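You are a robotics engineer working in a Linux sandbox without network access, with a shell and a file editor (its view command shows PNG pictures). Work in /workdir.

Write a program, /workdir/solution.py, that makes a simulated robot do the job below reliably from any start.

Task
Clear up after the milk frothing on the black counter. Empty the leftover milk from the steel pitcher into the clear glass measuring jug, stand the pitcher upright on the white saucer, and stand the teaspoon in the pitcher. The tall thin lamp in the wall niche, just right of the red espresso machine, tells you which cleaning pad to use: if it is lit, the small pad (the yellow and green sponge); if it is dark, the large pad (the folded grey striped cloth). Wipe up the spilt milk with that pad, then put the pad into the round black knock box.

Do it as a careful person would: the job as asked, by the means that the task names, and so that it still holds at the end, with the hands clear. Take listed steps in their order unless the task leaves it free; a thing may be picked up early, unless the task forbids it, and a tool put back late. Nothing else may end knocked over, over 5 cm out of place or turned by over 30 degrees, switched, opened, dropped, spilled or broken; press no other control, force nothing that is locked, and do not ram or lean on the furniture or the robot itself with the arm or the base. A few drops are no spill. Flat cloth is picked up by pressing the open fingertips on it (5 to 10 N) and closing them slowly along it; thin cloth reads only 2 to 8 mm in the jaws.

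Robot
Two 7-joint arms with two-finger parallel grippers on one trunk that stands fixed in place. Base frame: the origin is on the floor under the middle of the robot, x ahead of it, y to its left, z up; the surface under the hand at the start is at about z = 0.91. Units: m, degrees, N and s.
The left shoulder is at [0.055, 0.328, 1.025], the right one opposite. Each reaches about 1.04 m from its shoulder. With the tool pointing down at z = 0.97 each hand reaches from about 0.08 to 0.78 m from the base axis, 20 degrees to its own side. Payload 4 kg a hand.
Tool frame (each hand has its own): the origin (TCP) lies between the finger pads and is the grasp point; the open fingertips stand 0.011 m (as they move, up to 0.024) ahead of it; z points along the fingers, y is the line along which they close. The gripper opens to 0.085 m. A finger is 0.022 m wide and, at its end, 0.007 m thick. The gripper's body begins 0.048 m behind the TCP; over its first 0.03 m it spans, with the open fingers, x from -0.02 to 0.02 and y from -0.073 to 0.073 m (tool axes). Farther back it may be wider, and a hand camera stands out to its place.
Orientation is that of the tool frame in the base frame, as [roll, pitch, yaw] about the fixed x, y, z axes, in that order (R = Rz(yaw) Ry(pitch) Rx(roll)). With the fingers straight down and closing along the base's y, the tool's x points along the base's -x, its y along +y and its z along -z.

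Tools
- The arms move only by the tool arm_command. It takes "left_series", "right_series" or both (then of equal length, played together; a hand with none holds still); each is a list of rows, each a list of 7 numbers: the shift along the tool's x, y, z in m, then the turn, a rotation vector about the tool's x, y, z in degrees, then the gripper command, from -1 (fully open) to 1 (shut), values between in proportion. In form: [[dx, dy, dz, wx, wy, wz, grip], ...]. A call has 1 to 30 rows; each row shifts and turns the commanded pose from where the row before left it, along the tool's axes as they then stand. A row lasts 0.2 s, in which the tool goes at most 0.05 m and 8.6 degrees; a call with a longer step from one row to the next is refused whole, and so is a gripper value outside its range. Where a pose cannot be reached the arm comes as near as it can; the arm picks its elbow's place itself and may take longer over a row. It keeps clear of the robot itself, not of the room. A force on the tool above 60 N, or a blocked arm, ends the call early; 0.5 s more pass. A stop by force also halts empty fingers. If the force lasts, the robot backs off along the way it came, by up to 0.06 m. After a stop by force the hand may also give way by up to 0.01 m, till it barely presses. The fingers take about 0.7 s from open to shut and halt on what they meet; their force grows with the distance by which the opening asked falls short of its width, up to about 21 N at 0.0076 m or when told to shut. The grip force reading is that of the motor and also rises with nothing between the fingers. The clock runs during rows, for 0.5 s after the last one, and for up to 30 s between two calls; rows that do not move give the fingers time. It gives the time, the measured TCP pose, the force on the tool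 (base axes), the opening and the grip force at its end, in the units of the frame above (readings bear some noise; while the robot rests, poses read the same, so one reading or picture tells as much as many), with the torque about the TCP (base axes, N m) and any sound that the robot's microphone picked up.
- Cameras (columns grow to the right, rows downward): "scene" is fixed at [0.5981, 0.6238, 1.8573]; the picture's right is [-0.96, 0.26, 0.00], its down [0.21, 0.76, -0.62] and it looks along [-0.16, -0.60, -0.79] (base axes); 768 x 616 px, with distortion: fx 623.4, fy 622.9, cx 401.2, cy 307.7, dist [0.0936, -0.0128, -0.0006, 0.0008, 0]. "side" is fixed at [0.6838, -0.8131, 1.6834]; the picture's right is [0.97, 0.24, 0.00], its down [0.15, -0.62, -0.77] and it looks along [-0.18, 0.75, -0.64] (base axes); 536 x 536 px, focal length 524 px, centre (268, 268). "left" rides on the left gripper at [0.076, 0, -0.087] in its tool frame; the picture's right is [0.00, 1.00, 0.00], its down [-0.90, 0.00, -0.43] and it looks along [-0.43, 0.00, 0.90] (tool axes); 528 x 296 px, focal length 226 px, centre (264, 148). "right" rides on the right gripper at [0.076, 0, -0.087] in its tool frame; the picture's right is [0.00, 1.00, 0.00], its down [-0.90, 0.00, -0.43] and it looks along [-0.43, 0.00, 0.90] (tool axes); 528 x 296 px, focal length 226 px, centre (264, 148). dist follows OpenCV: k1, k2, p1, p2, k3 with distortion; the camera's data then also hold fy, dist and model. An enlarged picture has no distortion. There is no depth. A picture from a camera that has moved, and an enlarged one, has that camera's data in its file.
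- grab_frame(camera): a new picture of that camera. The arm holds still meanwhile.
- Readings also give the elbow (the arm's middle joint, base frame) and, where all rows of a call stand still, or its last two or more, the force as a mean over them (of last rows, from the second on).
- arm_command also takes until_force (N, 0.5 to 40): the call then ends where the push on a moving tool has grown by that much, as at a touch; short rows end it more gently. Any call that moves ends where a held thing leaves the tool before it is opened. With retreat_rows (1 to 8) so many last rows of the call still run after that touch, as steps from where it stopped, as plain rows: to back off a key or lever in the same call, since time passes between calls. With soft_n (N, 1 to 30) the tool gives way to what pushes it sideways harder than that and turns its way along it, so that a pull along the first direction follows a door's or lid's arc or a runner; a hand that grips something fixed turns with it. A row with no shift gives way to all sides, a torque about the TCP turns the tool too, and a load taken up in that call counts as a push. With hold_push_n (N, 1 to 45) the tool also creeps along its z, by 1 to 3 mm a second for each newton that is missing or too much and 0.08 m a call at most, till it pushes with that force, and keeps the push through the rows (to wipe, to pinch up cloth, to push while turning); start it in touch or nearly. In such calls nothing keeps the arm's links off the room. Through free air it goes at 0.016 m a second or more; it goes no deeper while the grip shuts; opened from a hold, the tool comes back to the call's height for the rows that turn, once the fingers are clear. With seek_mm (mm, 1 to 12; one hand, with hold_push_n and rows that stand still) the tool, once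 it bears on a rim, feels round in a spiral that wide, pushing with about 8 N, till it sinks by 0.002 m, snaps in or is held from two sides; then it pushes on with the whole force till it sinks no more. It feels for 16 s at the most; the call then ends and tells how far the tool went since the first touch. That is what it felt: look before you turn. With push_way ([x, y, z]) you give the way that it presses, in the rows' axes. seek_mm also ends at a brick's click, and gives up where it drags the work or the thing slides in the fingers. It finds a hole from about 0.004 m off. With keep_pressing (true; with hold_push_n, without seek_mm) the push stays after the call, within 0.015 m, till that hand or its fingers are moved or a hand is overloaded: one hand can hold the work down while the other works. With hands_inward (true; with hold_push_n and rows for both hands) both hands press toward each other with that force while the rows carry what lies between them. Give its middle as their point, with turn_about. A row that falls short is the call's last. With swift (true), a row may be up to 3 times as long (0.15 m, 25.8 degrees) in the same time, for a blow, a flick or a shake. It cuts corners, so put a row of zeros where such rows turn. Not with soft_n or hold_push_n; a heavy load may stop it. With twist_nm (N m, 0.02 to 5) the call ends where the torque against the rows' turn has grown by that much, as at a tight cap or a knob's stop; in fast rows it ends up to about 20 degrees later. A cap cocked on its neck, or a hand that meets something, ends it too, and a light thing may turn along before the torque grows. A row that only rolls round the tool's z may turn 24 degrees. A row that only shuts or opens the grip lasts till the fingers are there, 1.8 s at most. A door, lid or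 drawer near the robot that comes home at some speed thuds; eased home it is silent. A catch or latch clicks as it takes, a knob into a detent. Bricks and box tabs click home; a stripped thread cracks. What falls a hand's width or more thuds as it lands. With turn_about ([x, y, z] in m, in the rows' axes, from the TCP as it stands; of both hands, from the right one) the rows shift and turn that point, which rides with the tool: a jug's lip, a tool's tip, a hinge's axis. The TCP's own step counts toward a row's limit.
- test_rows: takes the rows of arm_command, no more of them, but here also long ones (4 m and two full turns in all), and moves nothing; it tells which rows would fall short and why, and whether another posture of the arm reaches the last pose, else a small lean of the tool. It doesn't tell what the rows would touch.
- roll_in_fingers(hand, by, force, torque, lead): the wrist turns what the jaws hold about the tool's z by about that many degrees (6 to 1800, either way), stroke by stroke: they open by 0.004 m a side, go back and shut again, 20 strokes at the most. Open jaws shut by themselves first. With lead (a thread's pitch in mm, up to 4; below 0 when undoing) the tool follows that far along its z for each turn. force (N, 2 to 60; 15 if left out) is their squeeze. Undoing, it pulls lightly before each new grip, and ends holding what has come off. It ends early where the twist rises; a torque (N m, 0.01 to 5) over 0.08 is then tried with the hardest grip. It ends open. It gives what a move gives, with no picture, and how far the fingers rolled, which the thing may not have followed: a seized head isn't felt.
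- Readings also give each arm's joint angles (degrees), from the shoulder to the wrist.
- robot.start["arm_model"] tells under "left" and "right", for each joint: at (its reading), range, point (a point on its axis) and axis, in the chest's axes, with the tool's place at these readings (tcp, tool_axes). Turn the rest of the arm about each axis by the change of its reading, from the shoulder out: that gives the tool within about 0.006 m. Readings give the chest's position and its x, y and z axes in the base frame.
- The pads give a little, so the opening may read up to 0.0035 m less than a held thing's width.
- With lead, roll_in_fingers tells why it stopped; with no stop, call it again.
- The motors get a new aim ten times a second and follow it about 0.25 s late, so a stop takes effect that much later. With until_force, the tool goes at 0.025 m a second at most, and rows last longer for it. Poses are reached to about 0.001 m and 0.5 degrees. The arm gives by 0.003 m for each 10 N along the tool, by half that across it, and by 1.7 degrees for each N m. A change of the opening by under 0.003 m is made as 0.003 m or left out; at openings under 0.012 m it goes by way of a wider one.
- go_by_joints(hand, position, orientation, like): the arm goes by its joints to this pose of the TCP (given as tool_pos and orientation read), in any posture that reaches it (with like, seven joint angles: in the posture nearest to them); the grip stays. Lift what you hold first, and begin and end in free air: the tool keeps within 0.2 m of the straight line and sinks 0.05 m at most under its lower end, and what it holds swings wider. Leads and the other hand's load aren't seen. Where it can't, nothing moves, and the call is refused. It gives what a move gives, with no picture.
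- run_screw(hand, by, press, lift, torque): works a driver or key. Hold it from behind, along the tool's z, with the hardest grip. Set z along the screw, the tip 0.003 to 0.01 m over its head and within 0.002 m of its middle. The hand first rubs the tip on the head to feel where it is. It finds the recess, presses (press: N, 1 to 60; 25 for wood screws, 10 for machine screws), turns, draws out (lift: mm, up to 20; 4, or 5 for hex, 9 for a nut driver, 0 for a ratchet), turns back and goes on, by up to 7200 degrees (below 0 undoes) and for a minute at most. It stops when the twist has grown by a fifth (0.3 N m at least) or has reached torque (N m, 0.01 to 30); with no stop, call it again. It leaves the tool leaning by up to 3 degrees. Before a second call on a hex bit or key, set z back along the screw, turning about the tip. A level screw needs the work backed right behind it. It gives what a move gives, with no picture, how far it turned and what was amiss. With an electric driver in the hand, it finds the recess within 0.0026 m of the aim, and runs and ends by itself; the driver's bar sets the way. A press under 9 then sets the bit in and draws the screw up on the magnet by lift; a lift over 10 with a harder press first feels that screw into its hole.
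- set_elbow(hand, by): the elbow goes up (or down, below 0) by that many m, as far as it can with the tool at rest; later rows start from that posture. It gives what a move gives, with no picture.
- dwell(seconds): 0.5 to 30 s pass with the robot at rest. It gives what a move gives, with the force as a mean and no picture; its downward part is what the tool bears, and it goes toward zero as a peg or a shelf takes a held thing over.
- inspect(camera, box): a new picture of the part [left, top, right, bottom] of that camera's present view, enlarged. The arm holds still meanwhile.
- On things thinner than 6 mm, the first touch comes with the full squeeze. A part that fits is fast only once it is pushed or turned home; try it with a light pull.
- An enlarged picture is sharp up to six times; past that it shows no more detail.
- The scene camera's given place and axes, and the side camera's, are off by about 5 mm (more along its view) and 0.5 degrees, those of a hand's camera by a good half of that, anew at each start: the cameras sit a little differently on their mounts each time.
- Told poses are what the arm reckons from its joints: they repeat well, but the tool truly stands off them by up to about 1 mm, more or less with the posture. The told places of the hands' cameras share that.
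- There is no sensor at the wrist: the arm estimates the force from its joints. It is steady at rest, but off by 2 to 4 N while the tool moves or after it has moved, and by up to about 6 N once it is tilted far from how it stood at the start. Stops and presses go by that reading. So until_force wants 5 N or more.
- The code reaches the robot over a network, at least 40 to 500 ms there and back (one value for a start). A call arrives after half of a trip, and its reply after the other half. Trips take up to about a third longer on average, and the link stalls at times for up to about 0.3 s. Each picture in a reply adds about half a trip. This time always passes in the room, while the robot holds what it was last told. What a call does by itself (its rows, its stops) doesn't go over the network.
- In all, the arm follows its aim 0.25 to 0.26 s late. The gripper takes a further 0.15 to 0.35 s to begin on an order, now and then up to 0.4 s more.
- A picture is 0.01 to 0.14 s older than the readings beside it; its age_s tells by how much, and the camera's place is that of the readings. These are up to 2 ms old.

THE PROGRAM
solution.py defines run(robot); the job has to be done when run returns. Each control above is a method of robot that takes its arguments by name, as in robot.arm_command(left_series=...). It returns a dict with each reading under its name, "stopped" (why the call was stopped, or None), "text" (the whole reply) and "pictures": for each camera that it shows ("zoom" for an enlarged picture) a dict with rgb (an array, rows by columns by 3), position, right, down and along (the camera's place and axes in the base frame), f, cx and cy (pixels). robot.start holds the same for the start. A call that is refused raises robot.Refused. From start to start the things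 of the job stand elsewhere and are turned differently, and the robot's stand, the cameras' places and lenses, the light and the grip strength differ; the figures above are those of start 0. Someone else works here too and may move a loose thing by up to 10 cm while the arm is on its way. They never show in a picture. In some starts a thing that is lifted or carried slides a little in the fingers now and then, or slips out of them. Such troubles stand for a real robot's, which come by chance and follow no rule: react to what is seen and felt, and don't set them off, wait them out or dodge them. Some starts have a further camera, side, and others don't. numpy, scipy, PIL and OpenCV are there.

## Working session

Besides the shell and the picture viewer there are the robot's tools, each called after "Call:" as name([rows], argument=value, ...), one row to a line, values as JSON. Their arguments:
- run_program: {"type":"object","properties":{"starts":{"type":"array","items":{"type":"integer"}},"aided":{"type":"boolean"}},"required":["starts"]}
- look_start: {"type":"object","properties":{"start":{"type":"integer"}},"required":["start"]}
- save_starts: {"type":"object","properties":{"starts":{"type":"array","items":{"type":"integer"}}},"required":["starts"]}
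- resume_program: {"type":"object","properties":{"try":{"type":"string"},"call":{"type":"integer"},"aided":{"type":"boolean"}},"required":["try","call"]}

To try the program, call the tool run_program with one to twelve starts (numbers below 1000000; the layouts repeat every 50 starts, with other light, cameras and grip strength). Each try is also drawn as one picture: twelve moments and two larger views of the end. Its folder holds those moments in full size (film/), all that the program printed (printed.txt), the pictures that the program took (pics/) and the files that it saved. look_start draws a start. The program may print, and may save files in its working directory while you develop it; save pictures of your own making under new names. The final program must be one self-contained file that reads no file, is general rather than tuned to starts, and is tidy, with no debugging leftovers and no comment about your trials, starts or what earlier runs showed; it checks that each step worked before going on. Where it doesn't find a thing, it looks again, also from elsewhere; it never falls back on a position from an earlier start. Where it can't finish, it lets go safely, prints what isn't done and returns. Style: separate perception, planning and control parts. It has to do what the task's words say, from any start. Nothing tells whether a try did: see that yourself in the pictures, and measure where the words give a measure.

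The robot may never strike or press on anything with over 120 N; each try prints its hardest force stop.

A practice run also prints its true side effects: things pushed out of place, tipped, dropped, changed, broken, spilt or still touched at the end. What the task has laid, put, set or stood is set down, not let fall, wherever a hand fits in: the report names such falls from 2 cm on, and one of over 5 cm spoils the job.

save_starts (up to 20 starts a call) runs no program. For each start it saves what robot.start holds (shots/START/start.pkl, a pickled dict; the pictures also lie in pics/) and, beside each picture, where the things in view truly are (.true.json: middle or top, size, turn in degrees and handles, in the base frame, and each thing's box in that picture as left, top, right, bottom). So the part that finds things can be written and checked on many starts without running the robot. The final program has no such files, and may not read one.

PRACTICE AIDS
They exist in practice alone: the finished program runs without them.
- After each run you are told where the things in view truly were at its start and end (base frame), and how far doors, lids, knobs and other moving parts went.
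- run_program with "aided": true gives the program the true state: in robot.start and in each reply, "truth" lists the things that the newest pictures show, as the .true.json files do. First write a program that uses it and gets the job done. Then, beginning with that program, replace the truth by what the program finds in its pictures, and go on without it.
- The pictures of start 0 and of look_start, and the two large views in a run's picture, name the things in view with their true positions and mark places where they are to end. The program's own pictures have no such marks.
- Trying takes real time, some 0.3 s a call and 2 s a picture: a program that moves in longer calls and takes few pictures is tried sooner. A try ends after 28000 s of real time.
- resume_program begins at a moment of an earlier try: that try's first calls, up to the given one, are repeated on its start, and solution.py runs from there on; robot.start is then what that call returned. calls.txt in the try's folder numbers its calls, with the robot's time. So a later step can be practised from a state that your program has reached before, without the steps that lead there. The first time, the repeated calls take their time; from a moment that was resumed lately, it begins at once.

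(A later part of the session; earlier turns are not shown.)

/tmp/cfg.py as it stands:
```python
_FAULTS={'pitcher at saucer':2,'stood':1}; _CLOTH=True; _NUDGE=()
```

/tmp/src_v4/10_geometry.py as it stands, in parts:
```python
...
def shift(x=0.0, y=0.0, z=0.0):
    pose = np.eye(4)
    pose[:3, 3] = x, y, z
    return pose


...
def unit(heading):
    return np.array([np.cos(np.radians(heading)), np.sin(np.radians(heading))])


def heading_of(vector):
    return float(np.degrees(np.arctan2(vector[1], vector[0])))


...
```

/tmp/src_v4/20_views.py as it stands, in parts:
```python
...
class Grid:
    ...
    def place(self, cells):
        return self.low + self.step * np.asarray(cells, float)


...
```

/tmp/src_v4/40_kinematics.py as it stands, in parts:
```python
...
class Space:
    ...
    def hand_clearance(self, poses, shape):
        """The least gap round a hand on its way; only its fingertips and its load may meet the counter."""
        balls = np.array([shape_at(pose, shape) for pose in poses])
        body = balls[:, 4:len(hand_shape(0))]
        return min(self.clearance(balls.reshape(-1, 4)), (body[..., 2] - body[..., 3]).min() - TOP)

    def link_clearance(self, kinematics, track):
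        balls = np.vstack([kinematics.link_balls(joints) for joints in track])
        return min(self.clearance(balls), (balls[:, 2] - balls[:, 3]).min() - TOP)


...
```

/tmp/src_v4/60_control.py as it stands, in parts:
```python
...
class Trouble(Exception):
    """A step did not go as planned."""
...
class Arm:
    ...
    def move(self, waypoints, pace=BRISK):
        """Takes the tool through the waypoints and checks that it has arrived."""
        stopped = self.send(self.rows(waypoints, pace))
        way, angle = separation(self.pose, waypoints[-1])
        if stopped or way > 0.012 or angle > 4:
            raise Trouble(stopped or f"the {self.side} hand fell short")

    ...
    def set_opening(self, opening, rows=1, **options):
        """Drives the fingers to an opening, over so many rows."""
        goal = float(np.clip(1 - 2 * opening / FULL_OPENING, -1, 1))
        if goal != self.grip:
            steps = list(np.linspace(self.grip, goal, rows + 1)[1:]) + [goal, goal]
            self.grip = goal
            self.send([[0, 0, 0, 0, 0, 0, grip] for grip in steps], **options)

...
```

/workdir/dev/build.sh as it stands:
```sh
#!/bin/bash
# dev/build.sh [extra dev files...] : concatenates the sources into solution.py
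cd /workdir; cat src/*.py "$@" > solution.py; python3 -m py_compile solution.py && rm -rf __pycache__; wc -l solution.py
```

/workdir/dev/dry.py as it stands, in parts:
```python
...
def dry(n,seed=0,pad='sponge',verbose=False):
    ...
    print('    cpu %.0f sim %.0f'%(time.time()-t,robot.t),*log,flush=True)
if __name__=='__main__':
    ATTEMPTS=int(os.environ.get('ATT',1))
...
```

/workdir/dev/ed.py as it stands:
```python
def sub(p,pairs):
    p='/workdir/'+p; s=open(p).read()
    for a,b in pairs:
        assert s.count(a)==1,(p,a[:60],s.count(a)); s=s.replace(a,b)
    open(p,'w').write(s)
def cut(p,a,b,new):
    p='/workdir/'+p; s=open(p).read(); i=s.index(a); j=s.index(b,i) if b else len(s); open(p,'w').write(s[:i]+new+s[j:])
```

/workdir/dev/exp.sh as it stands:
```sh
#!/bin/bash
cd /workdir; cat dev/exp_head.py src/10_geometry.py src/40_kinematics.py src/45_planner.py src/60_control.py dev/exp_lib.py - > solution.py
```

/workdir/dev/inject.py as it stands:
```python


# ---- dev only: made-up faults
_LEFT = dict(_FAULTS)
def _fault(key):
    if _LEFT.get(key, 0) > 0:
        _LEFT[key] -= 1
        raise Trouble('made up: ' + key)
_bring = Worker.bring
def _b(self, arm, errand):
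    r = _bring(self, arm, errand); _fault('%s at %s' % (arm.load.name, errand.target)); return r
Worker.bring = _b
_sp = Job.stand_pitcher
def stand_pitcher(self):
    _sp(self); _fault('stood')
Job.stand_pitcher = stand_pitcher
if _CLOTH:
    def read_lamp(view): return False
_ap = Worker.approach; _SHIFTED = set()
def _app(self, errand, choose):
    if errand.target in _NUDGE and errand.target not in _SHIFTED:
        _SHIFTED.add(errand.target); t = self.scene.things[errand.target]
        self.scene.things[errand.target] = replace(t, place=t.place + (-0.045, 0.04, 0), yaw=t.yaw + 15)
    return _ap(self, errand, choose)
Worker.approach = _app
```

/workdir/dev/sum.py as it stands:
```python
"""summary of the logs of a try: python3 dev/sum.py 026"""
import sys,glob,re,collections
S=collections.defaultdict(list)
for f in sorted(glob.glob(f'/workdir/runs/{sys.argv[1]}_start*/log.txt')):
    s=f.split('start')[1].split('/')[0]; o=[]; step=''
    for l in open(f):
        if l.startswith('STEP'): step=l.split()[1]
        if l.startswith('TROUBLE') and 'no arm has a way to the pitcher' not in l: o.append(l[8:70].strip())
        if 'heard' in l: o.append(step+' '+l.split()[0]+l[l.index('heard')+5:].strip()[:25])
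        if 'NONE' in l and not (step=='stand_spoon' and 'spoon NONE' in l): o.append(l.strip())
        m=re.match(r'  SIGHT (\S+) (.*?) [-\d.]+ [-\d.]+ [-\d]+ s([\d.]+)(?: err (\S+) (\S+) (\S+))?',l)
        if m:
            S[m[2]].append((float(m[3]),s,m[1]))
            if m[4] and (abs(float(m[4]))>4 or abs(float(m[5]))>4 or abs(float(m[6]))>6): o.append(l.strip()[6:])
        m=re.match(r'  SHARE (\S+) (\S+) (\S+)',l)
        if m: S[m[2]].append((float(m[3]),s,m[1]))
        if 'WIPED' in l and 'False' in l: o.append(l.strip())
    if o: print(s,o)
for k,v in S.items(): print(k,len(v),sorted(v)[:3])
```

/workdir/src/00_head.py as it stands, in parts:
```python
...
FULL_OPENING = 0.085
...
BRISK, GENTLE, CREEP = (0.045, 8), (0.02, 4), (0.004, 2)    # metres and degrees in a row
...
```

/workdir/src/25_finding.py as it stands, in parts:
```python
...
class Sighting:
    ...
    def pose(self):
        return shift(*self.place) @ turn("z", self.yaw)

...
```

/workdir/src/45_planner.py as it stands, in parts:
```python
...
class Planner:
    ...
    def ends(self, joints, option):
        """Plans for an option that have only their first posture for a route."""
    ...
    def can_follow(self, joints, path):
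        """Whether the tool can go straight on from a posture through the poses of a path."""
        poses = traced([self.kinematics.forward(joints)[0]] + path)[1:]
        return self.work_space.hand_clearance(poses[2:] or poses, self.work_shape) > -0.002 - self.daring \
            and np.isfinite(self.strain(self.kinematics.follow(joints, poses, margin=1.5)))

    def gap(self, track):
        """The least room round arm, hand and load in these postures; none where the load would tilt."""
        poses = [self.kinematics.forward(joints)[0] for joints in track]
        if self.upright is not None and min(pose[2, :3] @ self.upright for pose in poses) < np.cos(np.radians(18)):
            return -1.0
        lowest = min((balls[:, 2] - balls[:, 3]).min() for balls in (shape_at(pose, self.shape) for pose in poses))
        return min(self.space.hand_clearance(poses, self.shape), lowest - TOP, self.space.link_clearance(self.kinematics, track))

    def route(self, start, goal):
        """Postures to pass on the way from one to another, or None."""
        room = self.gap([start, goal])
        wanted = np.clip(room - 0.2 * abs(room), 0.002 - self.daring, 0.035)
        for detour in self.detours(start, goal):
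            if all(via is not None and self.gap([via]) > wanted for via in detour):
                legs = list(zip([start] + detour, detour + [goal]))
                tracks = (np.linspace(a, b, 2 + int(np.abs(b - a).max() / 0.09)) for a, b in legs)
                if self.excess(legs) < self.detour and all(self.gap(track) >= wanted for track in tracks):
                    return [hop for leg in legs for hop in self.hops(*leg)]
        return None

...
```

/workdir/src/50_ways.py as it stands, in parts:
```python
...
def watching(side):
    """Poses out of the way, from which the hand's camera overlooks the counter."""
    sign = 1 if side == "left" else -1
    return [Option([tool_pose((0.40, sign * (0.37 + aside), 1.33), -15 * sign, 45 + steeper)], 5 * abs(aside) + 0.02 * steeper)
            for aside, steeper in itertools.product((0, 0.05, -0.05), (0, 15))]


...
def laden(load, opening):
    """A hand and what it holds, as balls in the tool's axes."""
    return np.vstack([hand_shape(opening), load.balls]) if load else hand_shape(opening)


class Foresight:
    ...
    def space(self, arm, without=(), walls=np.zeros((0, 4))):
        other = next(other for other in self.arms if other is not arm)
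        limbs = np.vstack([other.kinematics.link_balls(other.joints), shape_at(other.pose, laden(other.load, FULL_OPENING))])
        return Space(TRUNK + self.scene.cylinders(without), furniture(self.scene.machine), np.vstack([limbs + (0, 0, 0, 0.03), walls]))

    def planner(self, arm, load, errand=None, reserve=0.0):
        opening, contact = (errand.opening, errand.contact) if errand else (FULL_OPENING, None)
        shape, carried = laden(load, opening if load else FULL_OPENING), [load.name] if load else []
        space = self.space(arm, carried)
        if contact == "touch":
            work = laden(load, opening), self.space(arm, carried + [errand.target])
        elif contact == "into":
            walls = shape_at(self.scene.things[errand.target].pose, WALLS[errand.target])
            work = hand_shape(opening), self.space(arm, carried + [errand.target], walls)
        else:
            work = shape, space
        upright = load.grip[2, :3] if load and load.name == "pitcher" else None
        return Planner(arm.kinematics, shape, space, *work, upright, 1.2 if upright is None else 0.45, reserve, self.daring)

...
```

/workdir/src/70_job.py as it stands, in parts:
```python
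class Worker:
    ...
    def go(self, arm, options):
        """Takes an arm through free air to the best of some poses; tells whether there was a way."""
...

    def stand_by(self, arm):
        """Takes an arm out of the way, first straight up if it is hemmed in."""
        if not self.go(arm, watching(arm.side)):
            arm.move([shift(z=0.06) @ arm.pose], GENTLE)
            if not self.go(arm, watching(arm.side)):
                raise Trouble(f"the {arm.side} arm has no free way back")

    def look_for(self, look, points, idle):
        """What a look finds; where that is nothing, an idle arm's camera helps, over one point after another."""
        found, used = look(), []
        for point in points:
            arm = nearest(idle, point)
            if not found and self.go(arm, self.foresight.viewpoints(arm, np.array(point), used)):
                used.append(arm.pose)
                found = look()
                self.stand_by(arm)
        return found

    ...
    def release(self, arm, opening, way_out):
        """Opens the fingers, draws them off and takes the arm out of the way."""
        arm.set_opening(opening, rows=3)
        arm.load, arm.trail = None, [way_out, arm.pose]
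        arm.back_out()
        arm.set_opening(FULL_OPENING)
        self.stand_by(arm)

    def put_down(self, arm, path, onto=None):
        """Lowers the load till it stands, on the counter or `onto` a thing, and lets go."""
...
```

```bash
cd /workdir; sleep 575; cat /tmp/dry56.txt
```

```text
seed 5: 39 done; max cpu 47
Traceback (most recent call last):
  File "/workdir/dev/dry.py", line 76, in dry
    try: job.run()
         ~~~~~~~^^
  File "/workdir/src/70_job.py", line 332, in run
    if not self.attempt(step):
           ~~~~~~~~~~~~^^^^^^
  File "/workdir/src/70_job.py", line 313, in attempt
    self.worker.recover(keep_load=len(troubles) % 2)
    ~~~~~~~~~~~~~~~~~~~^^^^^^^^^^^^^^^^^^^^^^^^^^^^^
  File "/workdir/src/70_job.py", line 206, in recover
    self.stand_by(arm)
    ~~~~~~~~~~~~~^^^^^
  File "/workdir/src/70_job.py", line 29, in stand_by
    arm.move([shift(z=0.06) @ arm.pose], GENTLE)
    ~~~~~~~~^^^^^^^^^^^^^^^^^^^^^^^^^^^^^^^^^^^^
  File "/workdir/src/60_control.py", line 88, in move
    stopped = self.send(self.rows(waypoints, pace))
  File "/workdir/src/60_control.py", line 76, in send
    stopped = self.link.call("arm_command", **{f"{self.side}_series": part.tolist()}, **options)["stopped"]
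              ~~~~~~~~~~~~~~^^^^^^^^^^^^^^^^^^^^^^^^^^^^^^^^^^^^^^^^^^^^^^^^^^^^^^^^^^^^^^^^^^^^
  File "/workdir/src/60_control.py", line 23, in call
    reply = getattr(self.robot, control)(**arguments)
  File "/workdir/dev/dry.py", line 24, in arm_command
    q=s.k[h].reach(s.q[h],T); assert q is not None and s.k[h].margin(q)>-1,('reach',np.degrees(s.q[h]))
                                     ^^^^^^^^^^^^^^^^^^^^^^^^^^^^^^^^^^^^^
AssertionError: ('reach', array([ 32.9854,  60.2203,  59.0496,  16.1181,  18.333 , 114.3928, -77.4867]))
17 5: bin_pad: the left arm has no free way back
seed 6: 39 done; max cpu 54
Traceback (most recent call last):
  File "/workdir/dev/dry.py", line 76, in dry
    try: job.run()
         ~~~~~~~^^
  File "/workdir/src/70_job.py", line 332, in run
    if not self.attempt(step):
           ~~~~~~~~~~~~^^^^^^
  File "/workdir/src/70_job.py", line 314, in attempt
    step()
    ~~~~^^
  File "/workdir/src/70_job.py", line 298, in bin_pad
    worker.stow(self.pad, INTO_BOX[self.pad])
    ~~~~~~~~~~~^^^^^^^^^^^^^^^^^^^^^^^^^^^^^^
  File "/workdir/src/70_job.py", line 192, in stow
    self.release(arm, errand.opening, arm.pose @ np.linalg.inv(inside) @ away)
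    ~~~~~~~~~~~~^^^^^^^^^^^^^^^^^^^^^^^^^^^^^^^^^^^^^^^^^^^^^^^^^^^^^^^^^^^^^^
  File "/workdir/src/70_job.py", line 156, in release
    self.stand_by(arm)
    ~~~~~~~~~~~~~^^^^^
  File "/workdir/src/70_job.py", line 29, in stand_by
    arm.move([shift(z=0.06) @ arm.pose], GENTLE)
    ~~~~~~~~^^^^^^^^^^^^^^^^^^^^^^^^^^^^^^^^^^^^
  File "/workdir/src/60_control.py", line 88, in move
    stopped = self.send(self.rows(waypoints, pace))
  File "/workdir/src/60_control.py", line 76, in send
    stopped = self.link.call("arm_command", **{f"{self.side}_series": part.tolist()}, **options)["stopped"]
              ~~~~~~~~~~~~~~^^^^^^^^^^^^^^^^^^^^^^^^^^^^^^^^^^^^^^^^^^^^^^^^^^^^^^^^^^^^^^^^^^^^
  File "/workdir/src/60_control.py", line 23, in call
    reply = getattr(self.robot, control)(**arguments)
  File "/workdir/dev/dry.py", line 24, in arm_command
    q=s.k[h].reach(s.q[h],T); assert q is not None and s.k[h].margin(q)>-1,('reach',np.degrees(s.q[h]))
                                     ^^^^^^^^^^^^^^^^^^^^^^^^^^^^^^^^^^^^^
AssertionError: ('reach', array([75.4191, 53.6726, -0.0671, 17.2658, 44.0713, 92.2932, 97.7505]))
23 6: wipe_up: no arm has a way to the sponge
wipe_up: no arm has a way to the sponge
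seed 0: 40 done; max cpu 174
7 0: wipe_up: no arm has a way to the cloth
bin_pad: no arm has a way to the knock box
All done.
30 0: bin_pad: the left arm has no free way back
All done.
```

```bash
cd /workdir; python3 - <<'E'
exec(open('dev/ed.py').read())
sub('src/45_planner.py',[("""        room = self.gap([start, goal])
        wanted = np.clip(room - 0.2 * abs(room), 0.002 - self.daring, 0.035)
""","""        room, least = self.gap([start, goal]), np.clip(self.gap([start]) - 0.002, -0.02, 0.002 - self.daring)
        wanted = np.clip(room - 0.2 * abs(room), least, 0.035)
""")])
sub('src/50_ways.py',[("if errand else (FULL_OPENING, None)","if errand else (arm.opening, None)"),("laden(load, opening if load else FULL_OPENING), [load","laden(load, opening if load else arm.opening), [load")])
sub('src/70_job.py',[("""        arm.set_opening(FULL_OPENING)
        self.stand_by(arm)

""","""        self.stand_by(arm)
        arm.set_opening(FULL_OPENING)

"""),("""                arm.set_opening(FULL_OPENING)
                self.stand_by(arm)
""","""                self.stand_by(arm)
                arm.set_opening(FULL_OPENING)
""")])
E
export MERR="np.array([-.005,-.004])" ATT=4; (python3 dev/dry.py "[17]" 5; PAD=cloth python3 dev/dry.py "[30]" 0) & python3 dev/dry.py "[23]" 6; wait
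```

```text
17 5: All done.
    cpu 13 sim 186 r1.3/4 r0.7/4 r0.4/1 r0.5/1 r0.6/2 l1.2/1[0.8] l1.6/1[1.0] l1.7/2[0.8]
30 0: All done.
    cpu 5 sim 173 r0.8/2 r0.7/2 r0.4/2 r0.2/1 r0.7/2 l0.2/1 l0.4/2 l1.3/1[0.7]
23 6: wipe_up: no arm has a way to the sponge
wipe_up: no arm has a way to the sponge
    cpu 49 sim 193 l1.2/2[0.4] l0.6/2 l0.5/2 r0.3/1 r0.6/2 l3.9/1 r0.8/1[0.2] r0.4/1 r2.7/2[1.6]Traceback (most recent call last):
  File "/workdir/dev/dry.py", line 76, in dry
    try: job.run()
         ~~~~~~~^^
  File "/workdir/src/70_job.py", line 332, in run
    if not self.attempt(step):
           ~~~~~~~~~~~~^^^^^^
  File "/workdir/src/70_job.py", line 314, in attempt
    step()
    ~~~~^^
  File "/workdir/src/70_job.py", line 298, in bin_pad
    worker.stow(self.pad, INTO_BOX[self.pad])
    ~~~~~~~~~~~^^^^^^^^^^^^^^^^^^^^^^^^^^^^^^
  File "/workdir/src/70_job.py", line 192, in stow
    self.release(arm, errand.opening, arm.pose @ np.linalg.inv(inside) @ away)
    ~~~~~~~~~~~~^^^^^^^^^^^^^^^^^^^^^^^^^^^^^^^^^^^^^^^^^^^^^^^^^^^^^^^^^^^^^^
  File "/workdir/src/70_job.py", line 155, in release
    self.stand_by(arm)
    ~~~~~~~~~~~~~^^^^^
  File "/workdir/src/70_job.py", line 29, in stand_by
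    arm.move([shift(z=0.06) @ arm.pose], GENTLE)
    ~~~~~~~~^^^^^^^^^^^^^^^^^^^^^^^^^^^^^^^^^^^^
  File "/workdir/src/60_control.py", line 88, in move
    stopped = self.send(self.rows(waypoints, pace))
  File "/workdir/src/60_control.py", line 76, in send
    stopped = self.link.call("arm_command", **{f"{self.side}_series": part.tolist()}, **options)["stopped"]
              ~~~~~~~~~~~~~~^^^^^^^^^^^^^^^^^^^^^^^^^^^^^^^^^^^^^^^^^^^^^^^^^^^^^^^^^^^^^^^^^^^^
  File "/workdir/src/60_control.py", line 23, in call
    reply = getattr(self.robot, control)(**arguments)
  File "/workdir/dev/dry.py", line 24, in arm_command
    q=s.k[h].reach(s.q[h],T); assert q is not None and s.k[h].margin(q)>-1,('reach',np.degrees(s.q[h]))
                                     ^^^^^^^^^^^^^^^^^^^^^^^^^^^^^^^^^^^^^
AssertionError: ('reach', array([75.4191, 53.6726, -0.0671, 17.2658, 44.0713, 92.2932, 97.7505]))
```

```bash
cd /workdir; cat > /tmp/t.py <<'E'
src=open('/workdir/dev/dry.py').read().split("if __name__")[0]; exec(src)
ATTEMPTS=4
def patch(job,robot):
    w=job.worker; go=w.go
    def g(arm,options):
        r=go(arm,options)
        if not r:
            pl=w.foresight.planner(arm,arm.load); print('\nNOGO',arm.side,arm.pose[:3,3],np.degrees(arm.joints).round(),'gap',pl.gap([arm.joints]),'hand',pl.space.hand_clearance([arm.pose],pl.shape),'link',pl.space.link_clearance(arm.kinematics,[arm.joints]),{k:v.place[:2].round(3) for k,v in job.scene.things.items()},job.scene.machine)
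            goal=next(pl.ends(arm.joints,options[0])).route[0]; print([round(pl.gap([q]),3) for q in np.linspace(arm.joints,goal,12)]); sys.exit()
        return r
    w.go=g
dry(23,6)
E
MERR="np.array([-.005,-.004])" python3 /tmp/t.py
```

```text
23 6: wipe_up: no arm has a way to the sponge
wipe_up: no arm has a way to the sponge

NOGO right [0.4425 0.2916 1.1477] [75. 52. -0. 23. 44. 89. 95.] gap 0.009133236458028084 hand 0.009386507873274462 link 0.06412225107379049 {'jug': array([0.726, 0.123]), 'saucer': array([ 0.511, -0.415]), 'knock box': array([0.485, 0.282]), 'cloth': array([0.431, 0.431]), 'pitcher': array([ 0.511, -0.415])} [0.6845 0.618 ]
[0.009, -0.0, 0.041, -0.011, -0.035, -0.027, 0.004, 0.047, 0.084, 0.089, 0.086, 0.08]
```

```bash
cd /workdir; python3 - <<'E'
exec(open('dev/ed.py').read())
cut('src/70_job.py','    def stand_by(self, arm):','    def look_for','''    def stand_by(self, arm):
        """Takes an arm out of the way; where it is hemmed in, the hand first goes up or back a little."""
        for _ in range(3):
            if self.go(arm, watching(arm.side)):
                return
            planner = self.foresight.planner(arm, arm.load)
            up, back = shift(z=0.06) @ arm.pose, arm.pose @ shift(z=-0.06)
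            goes_back = not planner.can_follow(arm.joints, [up]) and planner.can_follow(arm.joints, [back])
            arm.move([back if goes_back else up], GENTLE)
        raise Trouble(f"the {arm.side} arm has no free way back")

''')
E
export MERR="np.array([-.005,-.004])" ATT=4; python3 dev/dry.py "[23]" 6 2>&1 | tail -3; dev/build.sh dev/debug.py
```

```text
23 6: wipe_up: no arm has a way to the sponge
wipe_up: no arm has a way to the sponge
    cpu 46 sim 193 l1.2/2[0.4] l0.6/2 l0.5/2 r0.3/1 r0.6/2 l3.9/1 r0.8/1[0.2] r0.4/1 r2.7/2[1.6]
1951 solution.py
```

```bash
cd /workdir; export MERR="np.array([-.005,-.004])" ATT=4; python3 dev/dry.py "[23]" 6 2>&1 | grep -v "^    [ ~^]" | tail -22 | cut -c1-170
```

```text
  File "/workdir/src/70_job.py", line 318, in attempt
    step()
  File "/workdir/src/70_job.py", line 302, in bin_pad
    worker.stow(self.pad, INTO_BOX[self.pad])
  File "/workdir/src/70_job.py", line 196, in stow
    self.release(arm, errand.opening, arm.pose @ np.linalg.inv(inside) @ away)
  File "/workdir/src/70_job.py", line 159, in release
    self.stand_by(arm)
  File "/workdir/src/70_job.py", line 34, in stand_by
    arm.move([back if goes_back else up], GENTLE)
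  File "/workdir/src/60_control.py", line 88, in move
    stopped = self.send(self.rows(waypoints, pace))
  File "/workdir/src/60_control.py", line 76, in send
    stopped = self.link.call("arm_command", **{f"{self.side}_series": part.tolist()}, **options)["stopped"]
  File "/workdir/src/60_control.py", line 23, in call
    reply = getattr(self.robot, control)(**arguments)
  File "/workdir/dev/dry.py", line 24, in arm_command
    q=s.k[h].reach(s.q[h],T); assert q is not None and s.k[h].margin(q)>-1,('reach',np.degrees(s.q[h]))
AssertionError: ('reach', array([75.4191, 53.6726, -0.0671, 17.2658, 44.0713, 92.2932, 97.7505]))
23 6: wipe_up: no arm has a way to the sponge
wipe_up: no arm has a way to the sponge
    cpu 43 sim 193 l1.2/2[0.4] l0.6/2 l0.5/2 r0.3/1 r0.6/2 l3.9/1 r0.8/1[0.2] r0.4/1 r2.7/2[1.6]
```

```bash
cd /workdir; python3 - <<'E'
exec(open('dev/ed.py').read())
cut('src/70_job.py','    def stand_by(self, arm):','    def look_for','''    def stand_by(self, arm):
        """Takes an arm out of the way; where it is hemmed in, the hand first goes up or draws in a little."""
        for _ in range(3):
            if self.go(arm, watching(arm.side)):
                return
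            inward = unit(heading_of(arm.kinematics.shoulder - arm.pose[:3, 3]))
            ways = [shift(z=0.06) @ arm.pose, shift(*0.06 * inward, 0.02) @ arm.pose]
            planner = self.foresight.planner(arm, arm.load)
            arm.move([next((pose for pose in ways if planner.can_follow(arm.joints, [pose])), ways[0])], GENTLE)
        raise Trouble(f"the {arm.side} arm has no free way back")

''')
E
export MERR="np.array([-.005,-.004])" ATT=4; python3 dev/dry.py "[23]" 6 2>&1 | grep -v "^    [ ~^]" | tail -6 | cut -c1-170;  dev/build.sh dev/debug.py
```

```text
23 6: wipe_up: no arm has a way to the sponge
wipe_up: no arm has a way to the sponge
All done.
    cpu 45 sim 200 l1.2/2[0.4] l0.6/2 l0.5/2 r0.3/1 r0.6/2 l3.9/1 r0.8/1[0.2] r0.4/1 r2.7/2[1.6]
1951 solution.py
```

Call:
run_program(starts=[70,69,107,72,80,71], aided=true)

```text
start 70: the program ran to its end; ended at 293 s after 225 calls; force stops 0; side effects: none; picture: runs/030_start70/film.png
truly, at the start (base frame, m): milk pitcher middle [0.381, -0.431, 0.958], turned 130.0 degrees; measuring jug middle [0.541, -0.144, 0.966], turned 90.0 degrees; saucer middle [0.784, -0.475, 0.919], turned -69.0 degrees; teaspoon middle [0.47, -0.29, 0.917], turned 154.0 degrees; sponge middle [0.323, 0.181, 0.926]; knock box middle [0.773, 0.375, 0.97], turned -172.0 degrees; bar cloth middle [0.429, 0.381, 0.913], its own corners [[0.377, 0.425, 0.911], [0.375, 0.419, 0.913], [0.376, 0.418, 0.914], [0.379, 0.422, 0.917]], 28% lying open; right steam arm middle [0.714, 0.533, 1.205], turned to 0.0 degrees (shut 0.0, open 100.0); right steam knob middle [0.661, 0.588, 1.346], turned to -0.0 degrees (shut 0.0, open 120.0)
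truly, at the end (base frame, m): milk pitcher middle [0.785, -0.489, 0.972], turned 73.0 degrees; measuring jug middle [0.541, -0.144, 0.966], turned 90.0 degrees; saucer middle [0.783, -0.474, 0.919], turned -72.0 degrees; teaspoon middle [0.796, -0.485, 0.993], turned 111.0 degrees; sponge middle [0.796, 0.379, 0.964]; knock box middle [0.773, 0.375, 0.97], turned -172.0 degrees; right steam knob middle [0.661, 0.588, 1.346], turned to -0.0 degrees (shut 0.0, open 120.0); right steam arm middle [0.714, 0.533, 1.205], turned to 0.0 degrees (shut 0.0, open 100.0); bar cloth middle [0.429, 0.381, 0.913], its own corners [[0.377, 0.425, 0.911], [0.375, 0.419, 0.913], [0.376, 0.418, 0.914], [0.379, 0.422, 0.917]], 28% lying open; wall television button middle [0.757, -0.599, 1.431], slid to -0.0 (shut 0.0, open 0.002)
truly, parts that move: right steam arm turns from 0 (shut) to 100 (open) degrees: 0 at the start, 0 to 0 on the way, 0 at the end; right steam knob turns from 0 (shut) to 120 (open) degrees: -0 at the start, -0 to -0 on the way, -0 at the end; wall television button slides from 0 (shut) to 2 (open) mm: -0 at the start, -0 to -0 on the way, -0 at the end
empty_pitcher: the right arm took another posture
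All done.

start 69: the program ran to its end; ended at 264 s after 212 calls; force stops 0; side effects: none; picture: runs/030_start69/film.png
truly, at the start (base frame, m): milk pitcher middle [0.422, -0.454, 0.958], turned 9.0 degrees; measuring jug middle [0.669, -0.168, 0.966], turned 55.0 degrees; saucer middle [0.795, -0.349, 0.919], turned 87.0 degrees; teaspoon middle [0.388, -0.188, 0.917], turned -125.0 degrees; sponge middle [0.359, -0.022, 0.926]; knock box middle [0.683, 0.132, 0.97], turned 176.0 degrees; bar cloth middle [0.429, 0.431, 0.913], its own corners [[0.377, 0.475, 0.911], [0.375, 0.469, 0.913], [0.376, 0.468, 0.914], [0.379, 0.472, 0.917]], 28% lying open; right steam arm middle [0.714, 0.583, 1.205], turned to 0.0 degrees (shut 0.0, open 100.0)
truly, at the end (base frame, m): milk pitcher middle [0.789, -0.361, 0.972], turned 59.0 degrees; measuring jug middle [0.669, -0.168, 0.966], turned 55.0 degrees; saucer middle [0.795, -0.348, 0.919], turned 85.0 degrees; teaspoon middle [0.809, -0.341, 0.993], turned -160.0 degrees; sponge middle [0.708, 0.133, 0.963]; knock box middle [0.683, 0.132, 0.97], turned 176.0 degrees; right steam knob middle [0.661, 0.638, 1.346], turned to -0.0 degrees (shut 0.0, open 120.0); right steam arm middle [0.714, 0.583, 1.205], turned to 0.0 degrees (shut 0.0, open 100.0); wall television button middle [0.757, -0.549, 1.431], slid to -0.0 (shut 0.0, open 0.002); bar cloth middle [0.429, 0.431, 0.913], its own corners [[0.377, 0.475, 0.911], [0.375, 0.469, 0.913], [0.376, 0.468, 0.914], [0.379, 0.472, 0.917]], 28% lying open
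truly, parts that move: right steam arm turns from 0 (shut) to 100 (open) degrees: 0 at the start, 0 to 0 on the way, 0 at the end; right steam knob turns from 0 (shut) to 120 (open) degrees: -0 at the start, -0 to -0 on the way, -0 at the end; wall television button slides from 0 (shut) to 2 (open) mm: -0 at the start, -0 to -0 on the way, -0 at the end
All done.

start 107: the program ran to its end; ended at 430 s after 229 calls; force stops 0; side effects: none; picture: runs/030_start107/film.png
truly, at the start (base frame, m): milk pitcher middle [0.474, -0.432, 0.958], turned 105.0 degrees; measuring jug middle [0.792, -0.213, 0.966], turned 100.0 degrees; saucer middle [0.792, -0.448, 0.919], turned 10.0 degrees; teaspoon middle [0.4, -0.175, 0.917], turned -164.0 degrees; sponge middle [0.41, 0.154, 0.926]; knock box middle [0.713, 0.505, 0.97], turned -59.0 degrees; bar cloth middle [0.479, 0.431, 0.913], its own corners [[0.427, 0.475, 0.911], [0.425, 0.469, 0.913], [0.426, 0.468, 0.914], [0.429, 0.472, 0.917]], 28% lying open
truly, at the end (base frame, m): milk pitcher middle [0.776, -0.455, 0.972], turned 14.0 degrees; measuring jug middle [0.792, -0.213, 0.966], turned 100.0 degrees; saucer middle [0.792, -0.448, 0.919], turned 10.0 degrees; teaspoon middle [0.797, -0.463, 0.993], turned 119.0 degrees; sponge middle [0.682, 0.525, 0.963]; knock box middle [0.706, 0.508, 0.97], turned -53.0 degrees; right steam knob middle [0.711, 0.638, 1.346], turned to -0.0 degrees (shut 0.0, open 120.0); bar cloth middle [0.479, 0.431, 0.913], its own corners [[0.427, 0.475, 0.911], [0.425, 0.469, 0.913], [0.426, 0.468, 0.914], [0.429, 0.472, 0.917]], 28% lying open; right steam arm middle [0.764, 0.583, 1.205], turned to 0.0 degrees (shut 0.0, open 100.0)
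truly, parts that move: right steam arm turns from 0 (shut) to 100 (open) degrees: 0 at the start, 0 to 0 on the way, 0 at the end; right steam knob turns from 0 (shut) to 120 (open) degrees: -0 at the start, -0 to -0 on the way, -0 at the end; wall television button slides from 0 (shut) to 2 (open) mm: -0 at the start, -0 to -0 on the way, -0 at the end; right flush button slides from 0 (shut) to 2 (open) mm: -0 at the start, -0 to -0 on the way, -0 at the end
All done.

start 72: the program ran to its end; ended at 353 s after 205 calls; force stops 0; side effects: none; picture: runs/030_start72/film.png
truly, at the start (base frame, m): milk pitcher middle [0.472, -0.502, 0.958], turned -63.0 degrees; measuring jug middle [0.692, -0.146, 0.966], turned 142.0 degrees; saucer middle [0.435, -0.241, 0.919], turned -78.0 degrees; teaspoon middle [0.382, -0.363, 0.917], turned 168.0 degrees; sponge middle [0.627, 0.245, 0.926]; knock box middle [0.743, 0.416, 0.97], turned -89.0 degrees; bar cloth middle [0.429, 0.381, 0.913], its own corners [[0.377, 0.425, 0.911], [0.375, 0.419, 0.913], [0.376, 0.418, 0.914], [0.379, 0.422, 0.917]], 28% lying open; right steam arm middle [0.714, 0.533, 1.205], turned to 0.0 degrees (shut 0.0, open 100.0); right steam knob middle [0.661, 0.588, 1.346], turned to -0.0 degrees (shut 0.0, open 120.0)
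truly, at the end (base frame, m): milk pitcher middle [0.421, -0.242, 0.972], turned 19.0 degrees; measuring jug middle [0.692, -0.146, 0.966], turned 142.0 degrees; saucer middle [0.435, -0.241, 0.919], turned -78.0 degrees; teaspoon middle [0.451, -0.249, 0.995], turned 137.0 degrees; sponge middle [0.748, 0.39, 0.963]; knock box middle [0.741, 0.415, 0.97], turned -90.0 degrees; right steam knob middle [0.661, 0.588, 1.346], turned to -0.0 degrees (shut 0.0, open 120.0); right steam arm middle [0.714, 0.533, 1.205], turned to 0.0 degrees (shut 0.0, open 100.0); bar cloth middle [0.429, 0.381, 0.913], its own corners [[0.377, 0.425, 0.911], [0.375, 0.419, 0.913], [0.376, 0.418, 0.914], [0.379, 0.422, 0.917]], 28% lying open; wall television button middle [0.757, -0.599, 1.431], slid to -0.0 (shut 0.0, open 0.002)
truly, parts that move: right steam arm turns from 0 (shut) to 100 (open) degrees: 0 at the start, 0 to 0 on the way, 0 at the end; right steam knob turns from 0 (shut) to 120 (open) degrees: -0 at the start, -0 to -0 on the way, -0 at the end; wall television button slides from 0 (shut) to 2 (open) mm: -0 at the start, -0 to -0 on the way, -0 at the end; right flush button slides from 0 (shut) to 2 (open) mm: -0 at the start, -0 to -0 on the way, -0 at the end; right double shot button slides from 0 (shut) to 2 (open) mm: -0 at the start, -0 to -0 on the way, -0 at the end; right single shot button slides from 0 (shut) to 2 (open) mm: -0 at the start, -0 to -0 on the way, -0 at the end
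All done.

start 80: the program ran to its end; ended at 270 s after 220 calls; force stops 0; side effects: none; picture: runs/030_start80/film.png
truly, at the start (base frame, m): milk pitcher middle [0.338, -0.38, 0.958], turned -28.0 degrees; measuring jug middle [0.623, 0.011, 0.966], turned -81.0 degrees; saucer middle [0.555, -0.477, 0.919], turned 156.0 degrees; teaspoon middle [0.542, -0.25, 0.917], turned 46.0 degrees; sponge middle [0.44, 0.237, 0.926]; knock box middle [0.614, 0.441, 0.97], turned 41.0 degrees; bar cloth middle [0.379, 0.381, 0.913], its own corners [[0.327, 0.425, 0.911], [0.325, 0.419, 0.913], [0.326, 0.418, 0.914], [0.329, 0.422, 0.917]], 28% lying open; right steam arm middle [0.664, 0.533, 1.205], turned to 0.0 degrees (shut 0.0, open 100.0); right steam knob middle [0.611, 0.588, 1.346], turned to -0.0 degrees (shut 0.0, open 120.0)
truly, at the end (base frame, m): milk pitcher middle [0.543, -0.467, 0.972], turned -38.0 degrees; measuring jug middle [0.623, 0.011, 0.966], turned -81.0 degrees; saucer middle [0.555, -0.477, 0.919], turned 155.0 degrees; teaspoon middle [0.553, -0.493, 0.994], turned 83.0 degrees; sponge middle [0.584, 0.418, 0.963]; knock box middle [0.612, 0.441, 0.97], turned 41.0 degrees; right steam knob middle [0.611, 0.588, 1.346], turned to -0.0 degrees (shut 0.0, open 120.0); right steam arm middle [0.664, 0.533, 1.205], turned to 0.0 degrees (shut 0.0, open 100.0); wall television button middle [0.707, -0.599, 1.431], slid to -0.0 (shut 0.0, open 0.002); bar cloth middle [0.379, 0.381, 0.913], its own corners [[0.327, 0.425, 0.911], [0.325, 0.419, 0.913], [0.326, 0.418, 0.914], [0.329, 0.422, 0.917]], 28% lying open; right flush button middle [0.605, 0.758, 1.355], slid to -0.0 (shut 0.0, open 0.002)
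truly, parts that move: right steam arm turns from 0 (shut) to 100 (open) degrees: 0 at the start, 0 to 0 on the way, 0 at the end; right steam knob turns from 0 (shut) to 120 (open) degrees: -0 at the start, -0 to -0 on the way, -0 at the end; right flush button slides from 0 (shut) to 2 (open) mm: -0 at the start, -0 to -0 on the way, -0 at the end; wall television button slides from 0 (shut) to 2 (open) mm: -0 at the start, -0 to -0 on the way, -0 at the end; right double shot button slides from 0 (shut) to 2 (open) mm: -0 at the start, -0 to -0 on the way, -0 at the end
All done.

start 71: the program ran to its end; ended at 409 s after 212 calls; force stops 0; side effects: none; picture: runs/030_start71/film.png
truly, at the start (base frame, m): milk pitcher middle [0.499, -0.335, 0.958], turned -104.0 degrees; measuring jug middle [0.595, -0.043, 0.966], turned -85.0 degrees; saucer middle [0.745, -0.443, 0.919], turned 147.0 degrees; teaspoon middle [0.367, -0.235, 0.917], turned 133.0 degrees; sponge middle [0.41, 0.273, 0.926]; knock box middle [0.628, 0.473, 0.97], turned -75.0 degrees; bar cloth middle [0.429, 0.431, 0.913], its own corners [[0.377, 0.475, 0.911], [0.375, 0.469, 0.913], [0.376, 0.468, 0.914], [0.379, 0.472, 0.917]], 28% lying open; right steam arm middle [0.714, 0.583, 1.205], turned to 0.0 degrees (shut 0.0, open 100.0)
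truly, at the end (base frame, m): milk pitcher middle [0.754, -0.431, 0.972], turned -121.0 degrees; measuring jug middle [0.595, -0.043, 0.966], turned -85.0 degrees; saucer middle [0.745, -0.443, 0.919], turned 148.0 degrees; teaspoon middle [0.753, -0.46, 0.994], turned 111.0 degrees; sponge middle [0.63, 0.499, 0.963]; knock box middle [0.628, 0.473, 0.97], turned -75.0 degrees; right steam knob middle [0.661, 0.638, 1.346], turned to -0.0 degrees (shut 0.0, open 120.0); right steam arm middle [0.714, 0.583, 1.205], turned to 0.0 degrees (shut 0.0, open 100.0); wall television button middle [0.757, -0.549, 1.431], slid to -0.0 (shut 0.0, open 0.002); bar cloth middle [0.429, 0.431, 0.913], its own corners [[0.377, 0.475, 0.911], [0.375, 0.469, 0.913], [0.376, 0.468, 0.914], [0.379, 0.472, 0.917]], 28% lying open
truly, parts that move: right steam arm turns from 0 (shut) to 100 (open) degrees: 0 at the start, 0 to 0 on the way, 0 at the end; right steam knob turns from 0 (shut) to 120 (open) degrees: -0 at the start, -0 to -0 on the way, -0 at the end; wall television button slides from 0 (shut) to 2 (open) mm: -0 at the start, -0 to -0 on the way, -0 at the end; right flush button slides from 0 (shut) to 2 (open) mm: -0 at the start, -0 to -0 on the way, -0 at the end
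All done.
```

```bash
cd /workdir; python3 dev/sum.py 030; grep -h MACHINE runs/030_*/log.txt | tr '\n' ' '; echo; sed -n '/STEP bin_pad/,$p' runs/030_start107/log.txt | cut -c1-220
```

```text
107 ['go_by_joints was refused: it found no way there; nothing moved', 'SIGHT #69-75 saucer NONE', 'SIGHT #121-126 pitcher NONE', 'no arm has a way to the sponge']
69 ['SIGHT #68-72 saucer NONE', 'SIGHT #121-126 pitcher NONE', 'SIGHT #189-193 knock box NONE']
70 ['the right arm took another posture', 'SIGHT #76-81 saucer NONE', 'SIGHT #126-130 pitcher NONE', 'WIPED #178 False']
71 ['SIGHT #79-82 saucer NONE', 'SIGHT #128-132 pitcher NONE', 'SIGHT #191-194 knock box NONE']
72 ['SIGHT #68-73 saucer NONE', 'SIGHT #116-121 pitcher NONE']
80 ['SIGHT #72-76 saucer NONE', 'SIGHT #123-127 pitcher NONE', 'WIPED #177 False']
pitcher 25 [(0.44, '69', '#111-117'), (0.54, '107', '#113-118'), (0.55, '69', '#131-137')]
jug 13 [(0.27, '107', '#35-40'), (0.3, '70', '#41-46'), (0.31, '80', '#38-43')]
lightness 6 [(0.63, '71', '#68'), (0.68, '70', '#65'), (0.79, '80', '#61')]
saucer 12 [(0.54, '69', '#80-86'), (0.57, '107', '#82-88'), (0.61, '80', '#84-90')]
spoon 6 [(0.55, '72', '#93-98'), (0.59, '71', '#104-110'), (0.6, '107', '#97-103')]
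sponge 7 [(0.68, '70', '#152-158'), (0.7, '72', '#145-151'), (0.73, '69', '#150-156')]
knock box 16 [(0.32, '70', '#200-206'), (0.39, '72', '#182-186'), (0.39, '80', '#197-202')]
yellowness 6 [(0.12, '80', '#220'), (0.15, '70', '#225'), (0.16, '107', '#229')]
  MACHINE [0.744 0.632]   MACHINE [0.74  0.632]   MACHINE [0.696 0.62 ]   MACHINE [0.692 0.62 ]   MACHINE [0.684 0.568]   MACHINE [0.688 0.568]   MACHINE [0.684 0.624]   MACHINE [0.688 0.624]   MACHINE [0.7   0.572]   MACHINE [0.696 0.568]   MACHINE [0.636 0.572]   MACHINE [0.636 0.572] 
STEP bin_pad #192
  PLAN left cost 3.93/1.71 hd -48 dsc 30 cam -0.8 [0.675 0.556 1.052] [-48  46   0  48 -60  92 -70]
#193 380/1243 go_ l   [0.5797, 0.2315, 1.1149] F [-2.6, 3.3, 0.8] o 0.0326 8.4 [1, 0, 1, 0, -1, 0, 1]  
#194 384/1270 go_ l   [0.5978, 0.3887, 1.1756] F [-3.3, 2.3, 1.7] o 0.0326 7.7 [1, -1, 3, 0, -2, 0, 1]  
#195 387/1287 go_ l   [0.6567, 0.5883, 1.1332] F [-2.5, 0.5, 0.9] o 0.0326 8.1 [0, 0, -1, 0, 0, 0, 0]  
  SIGHT #196-202 knock box 0.711 0.505 31 s0.62 err -2 0 -0
  HOLD sponge centre in own axes [ 8.  0. 11.] [[52, -31, -1], [-26, -16, 29], [-38, 15, 26], [51, 32, -3]]
#203 395/1343 arm l 3  [0.6591, 0.5818, 1.121] F [-2.2, 1.1, 0.5] o 0.0326 8.5   
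#204 400/1377 arm l 21 {'until_force': 6.0} [0.675, 0.5564, 1.0521] F [-3.2, 2.0, 0.4] o 0.0326 8.6   
  SIGHT #205-210 knock box 0.712 0.505 31 s0.53 err -1 -0 -0
#211 409/1448 arm l 5  [0.6751, 0.5562, 1.0523] F [-3.6, 0.8, 0.9] o 0.0707 0.2   
#212 411/1452 arm l 7  [0.6565, 0.588, 1.1331] F [-2.7, 1.9, -0.5] o 0.0707 0.1   
  PLAN left cost 0.47/0.00 hd -15 dsc 45 cam 0.7 [0.4  0.37 1.33] [ 41 -28  30  85  10  74   8]
#213 414/1458 go_ l   [0.5573, 0.3432, 1.2517] F [-1.4, 2.1, -0.5] o 0.0707 0.1 [-2, 0, -2, 0, 0, 0, 0]  
#214 417/1464 go_ l   [0.3995, 0.3696, 1.3299] F [-1.4, 0.6, 0.4] o 0.0707 0.1 [0, 0, 0, 0, 0, 0, 0]  
#215 419/1467 arm l 3  [0.3994, 0.3698, 1.33] F [-1.6, 0.7, 0.3] o 0.0851 0.0   
  SIGHT #216-222 knock box 0.704 0.509 36 s0.77 err -2 1 -1
  SHARE #229 yellowness 0.16
END
```

View /workdir/runs/030_start107/film.png

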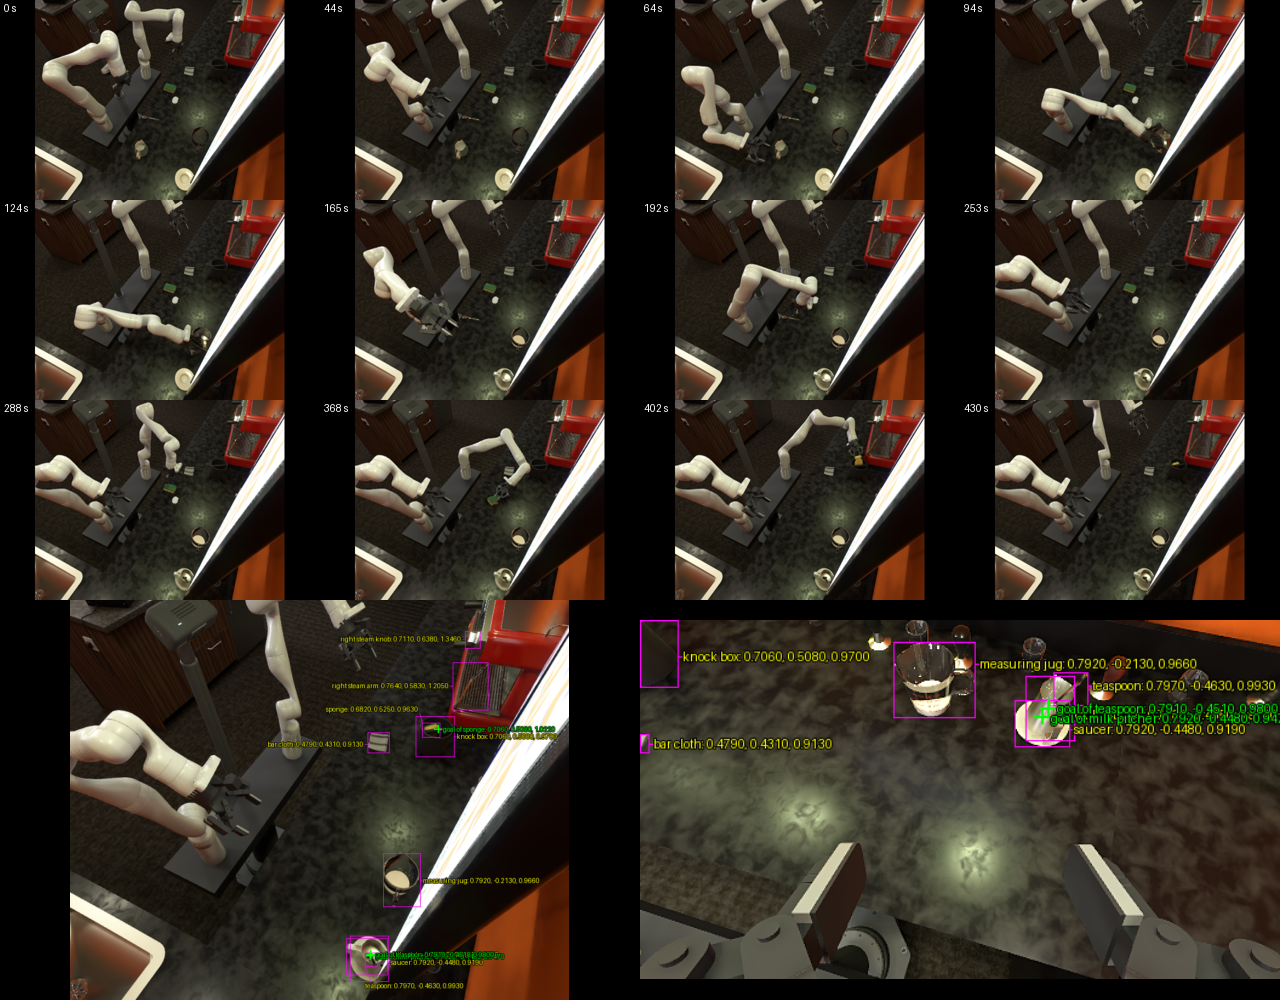

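```bash
cd /workdir; echo "_FAULTS={'spoon at pitcher':2,'sponge at knock box':2}; _CLOTH=False; _NUDGE=('jug','saucer','knock box','pitcher','spoon','sponge')" > /tmp/cfg.py; dev/build.sh dev/debug.py /tmp/cfg.py dev/inject.py
```

```text
1977 solution.py
```

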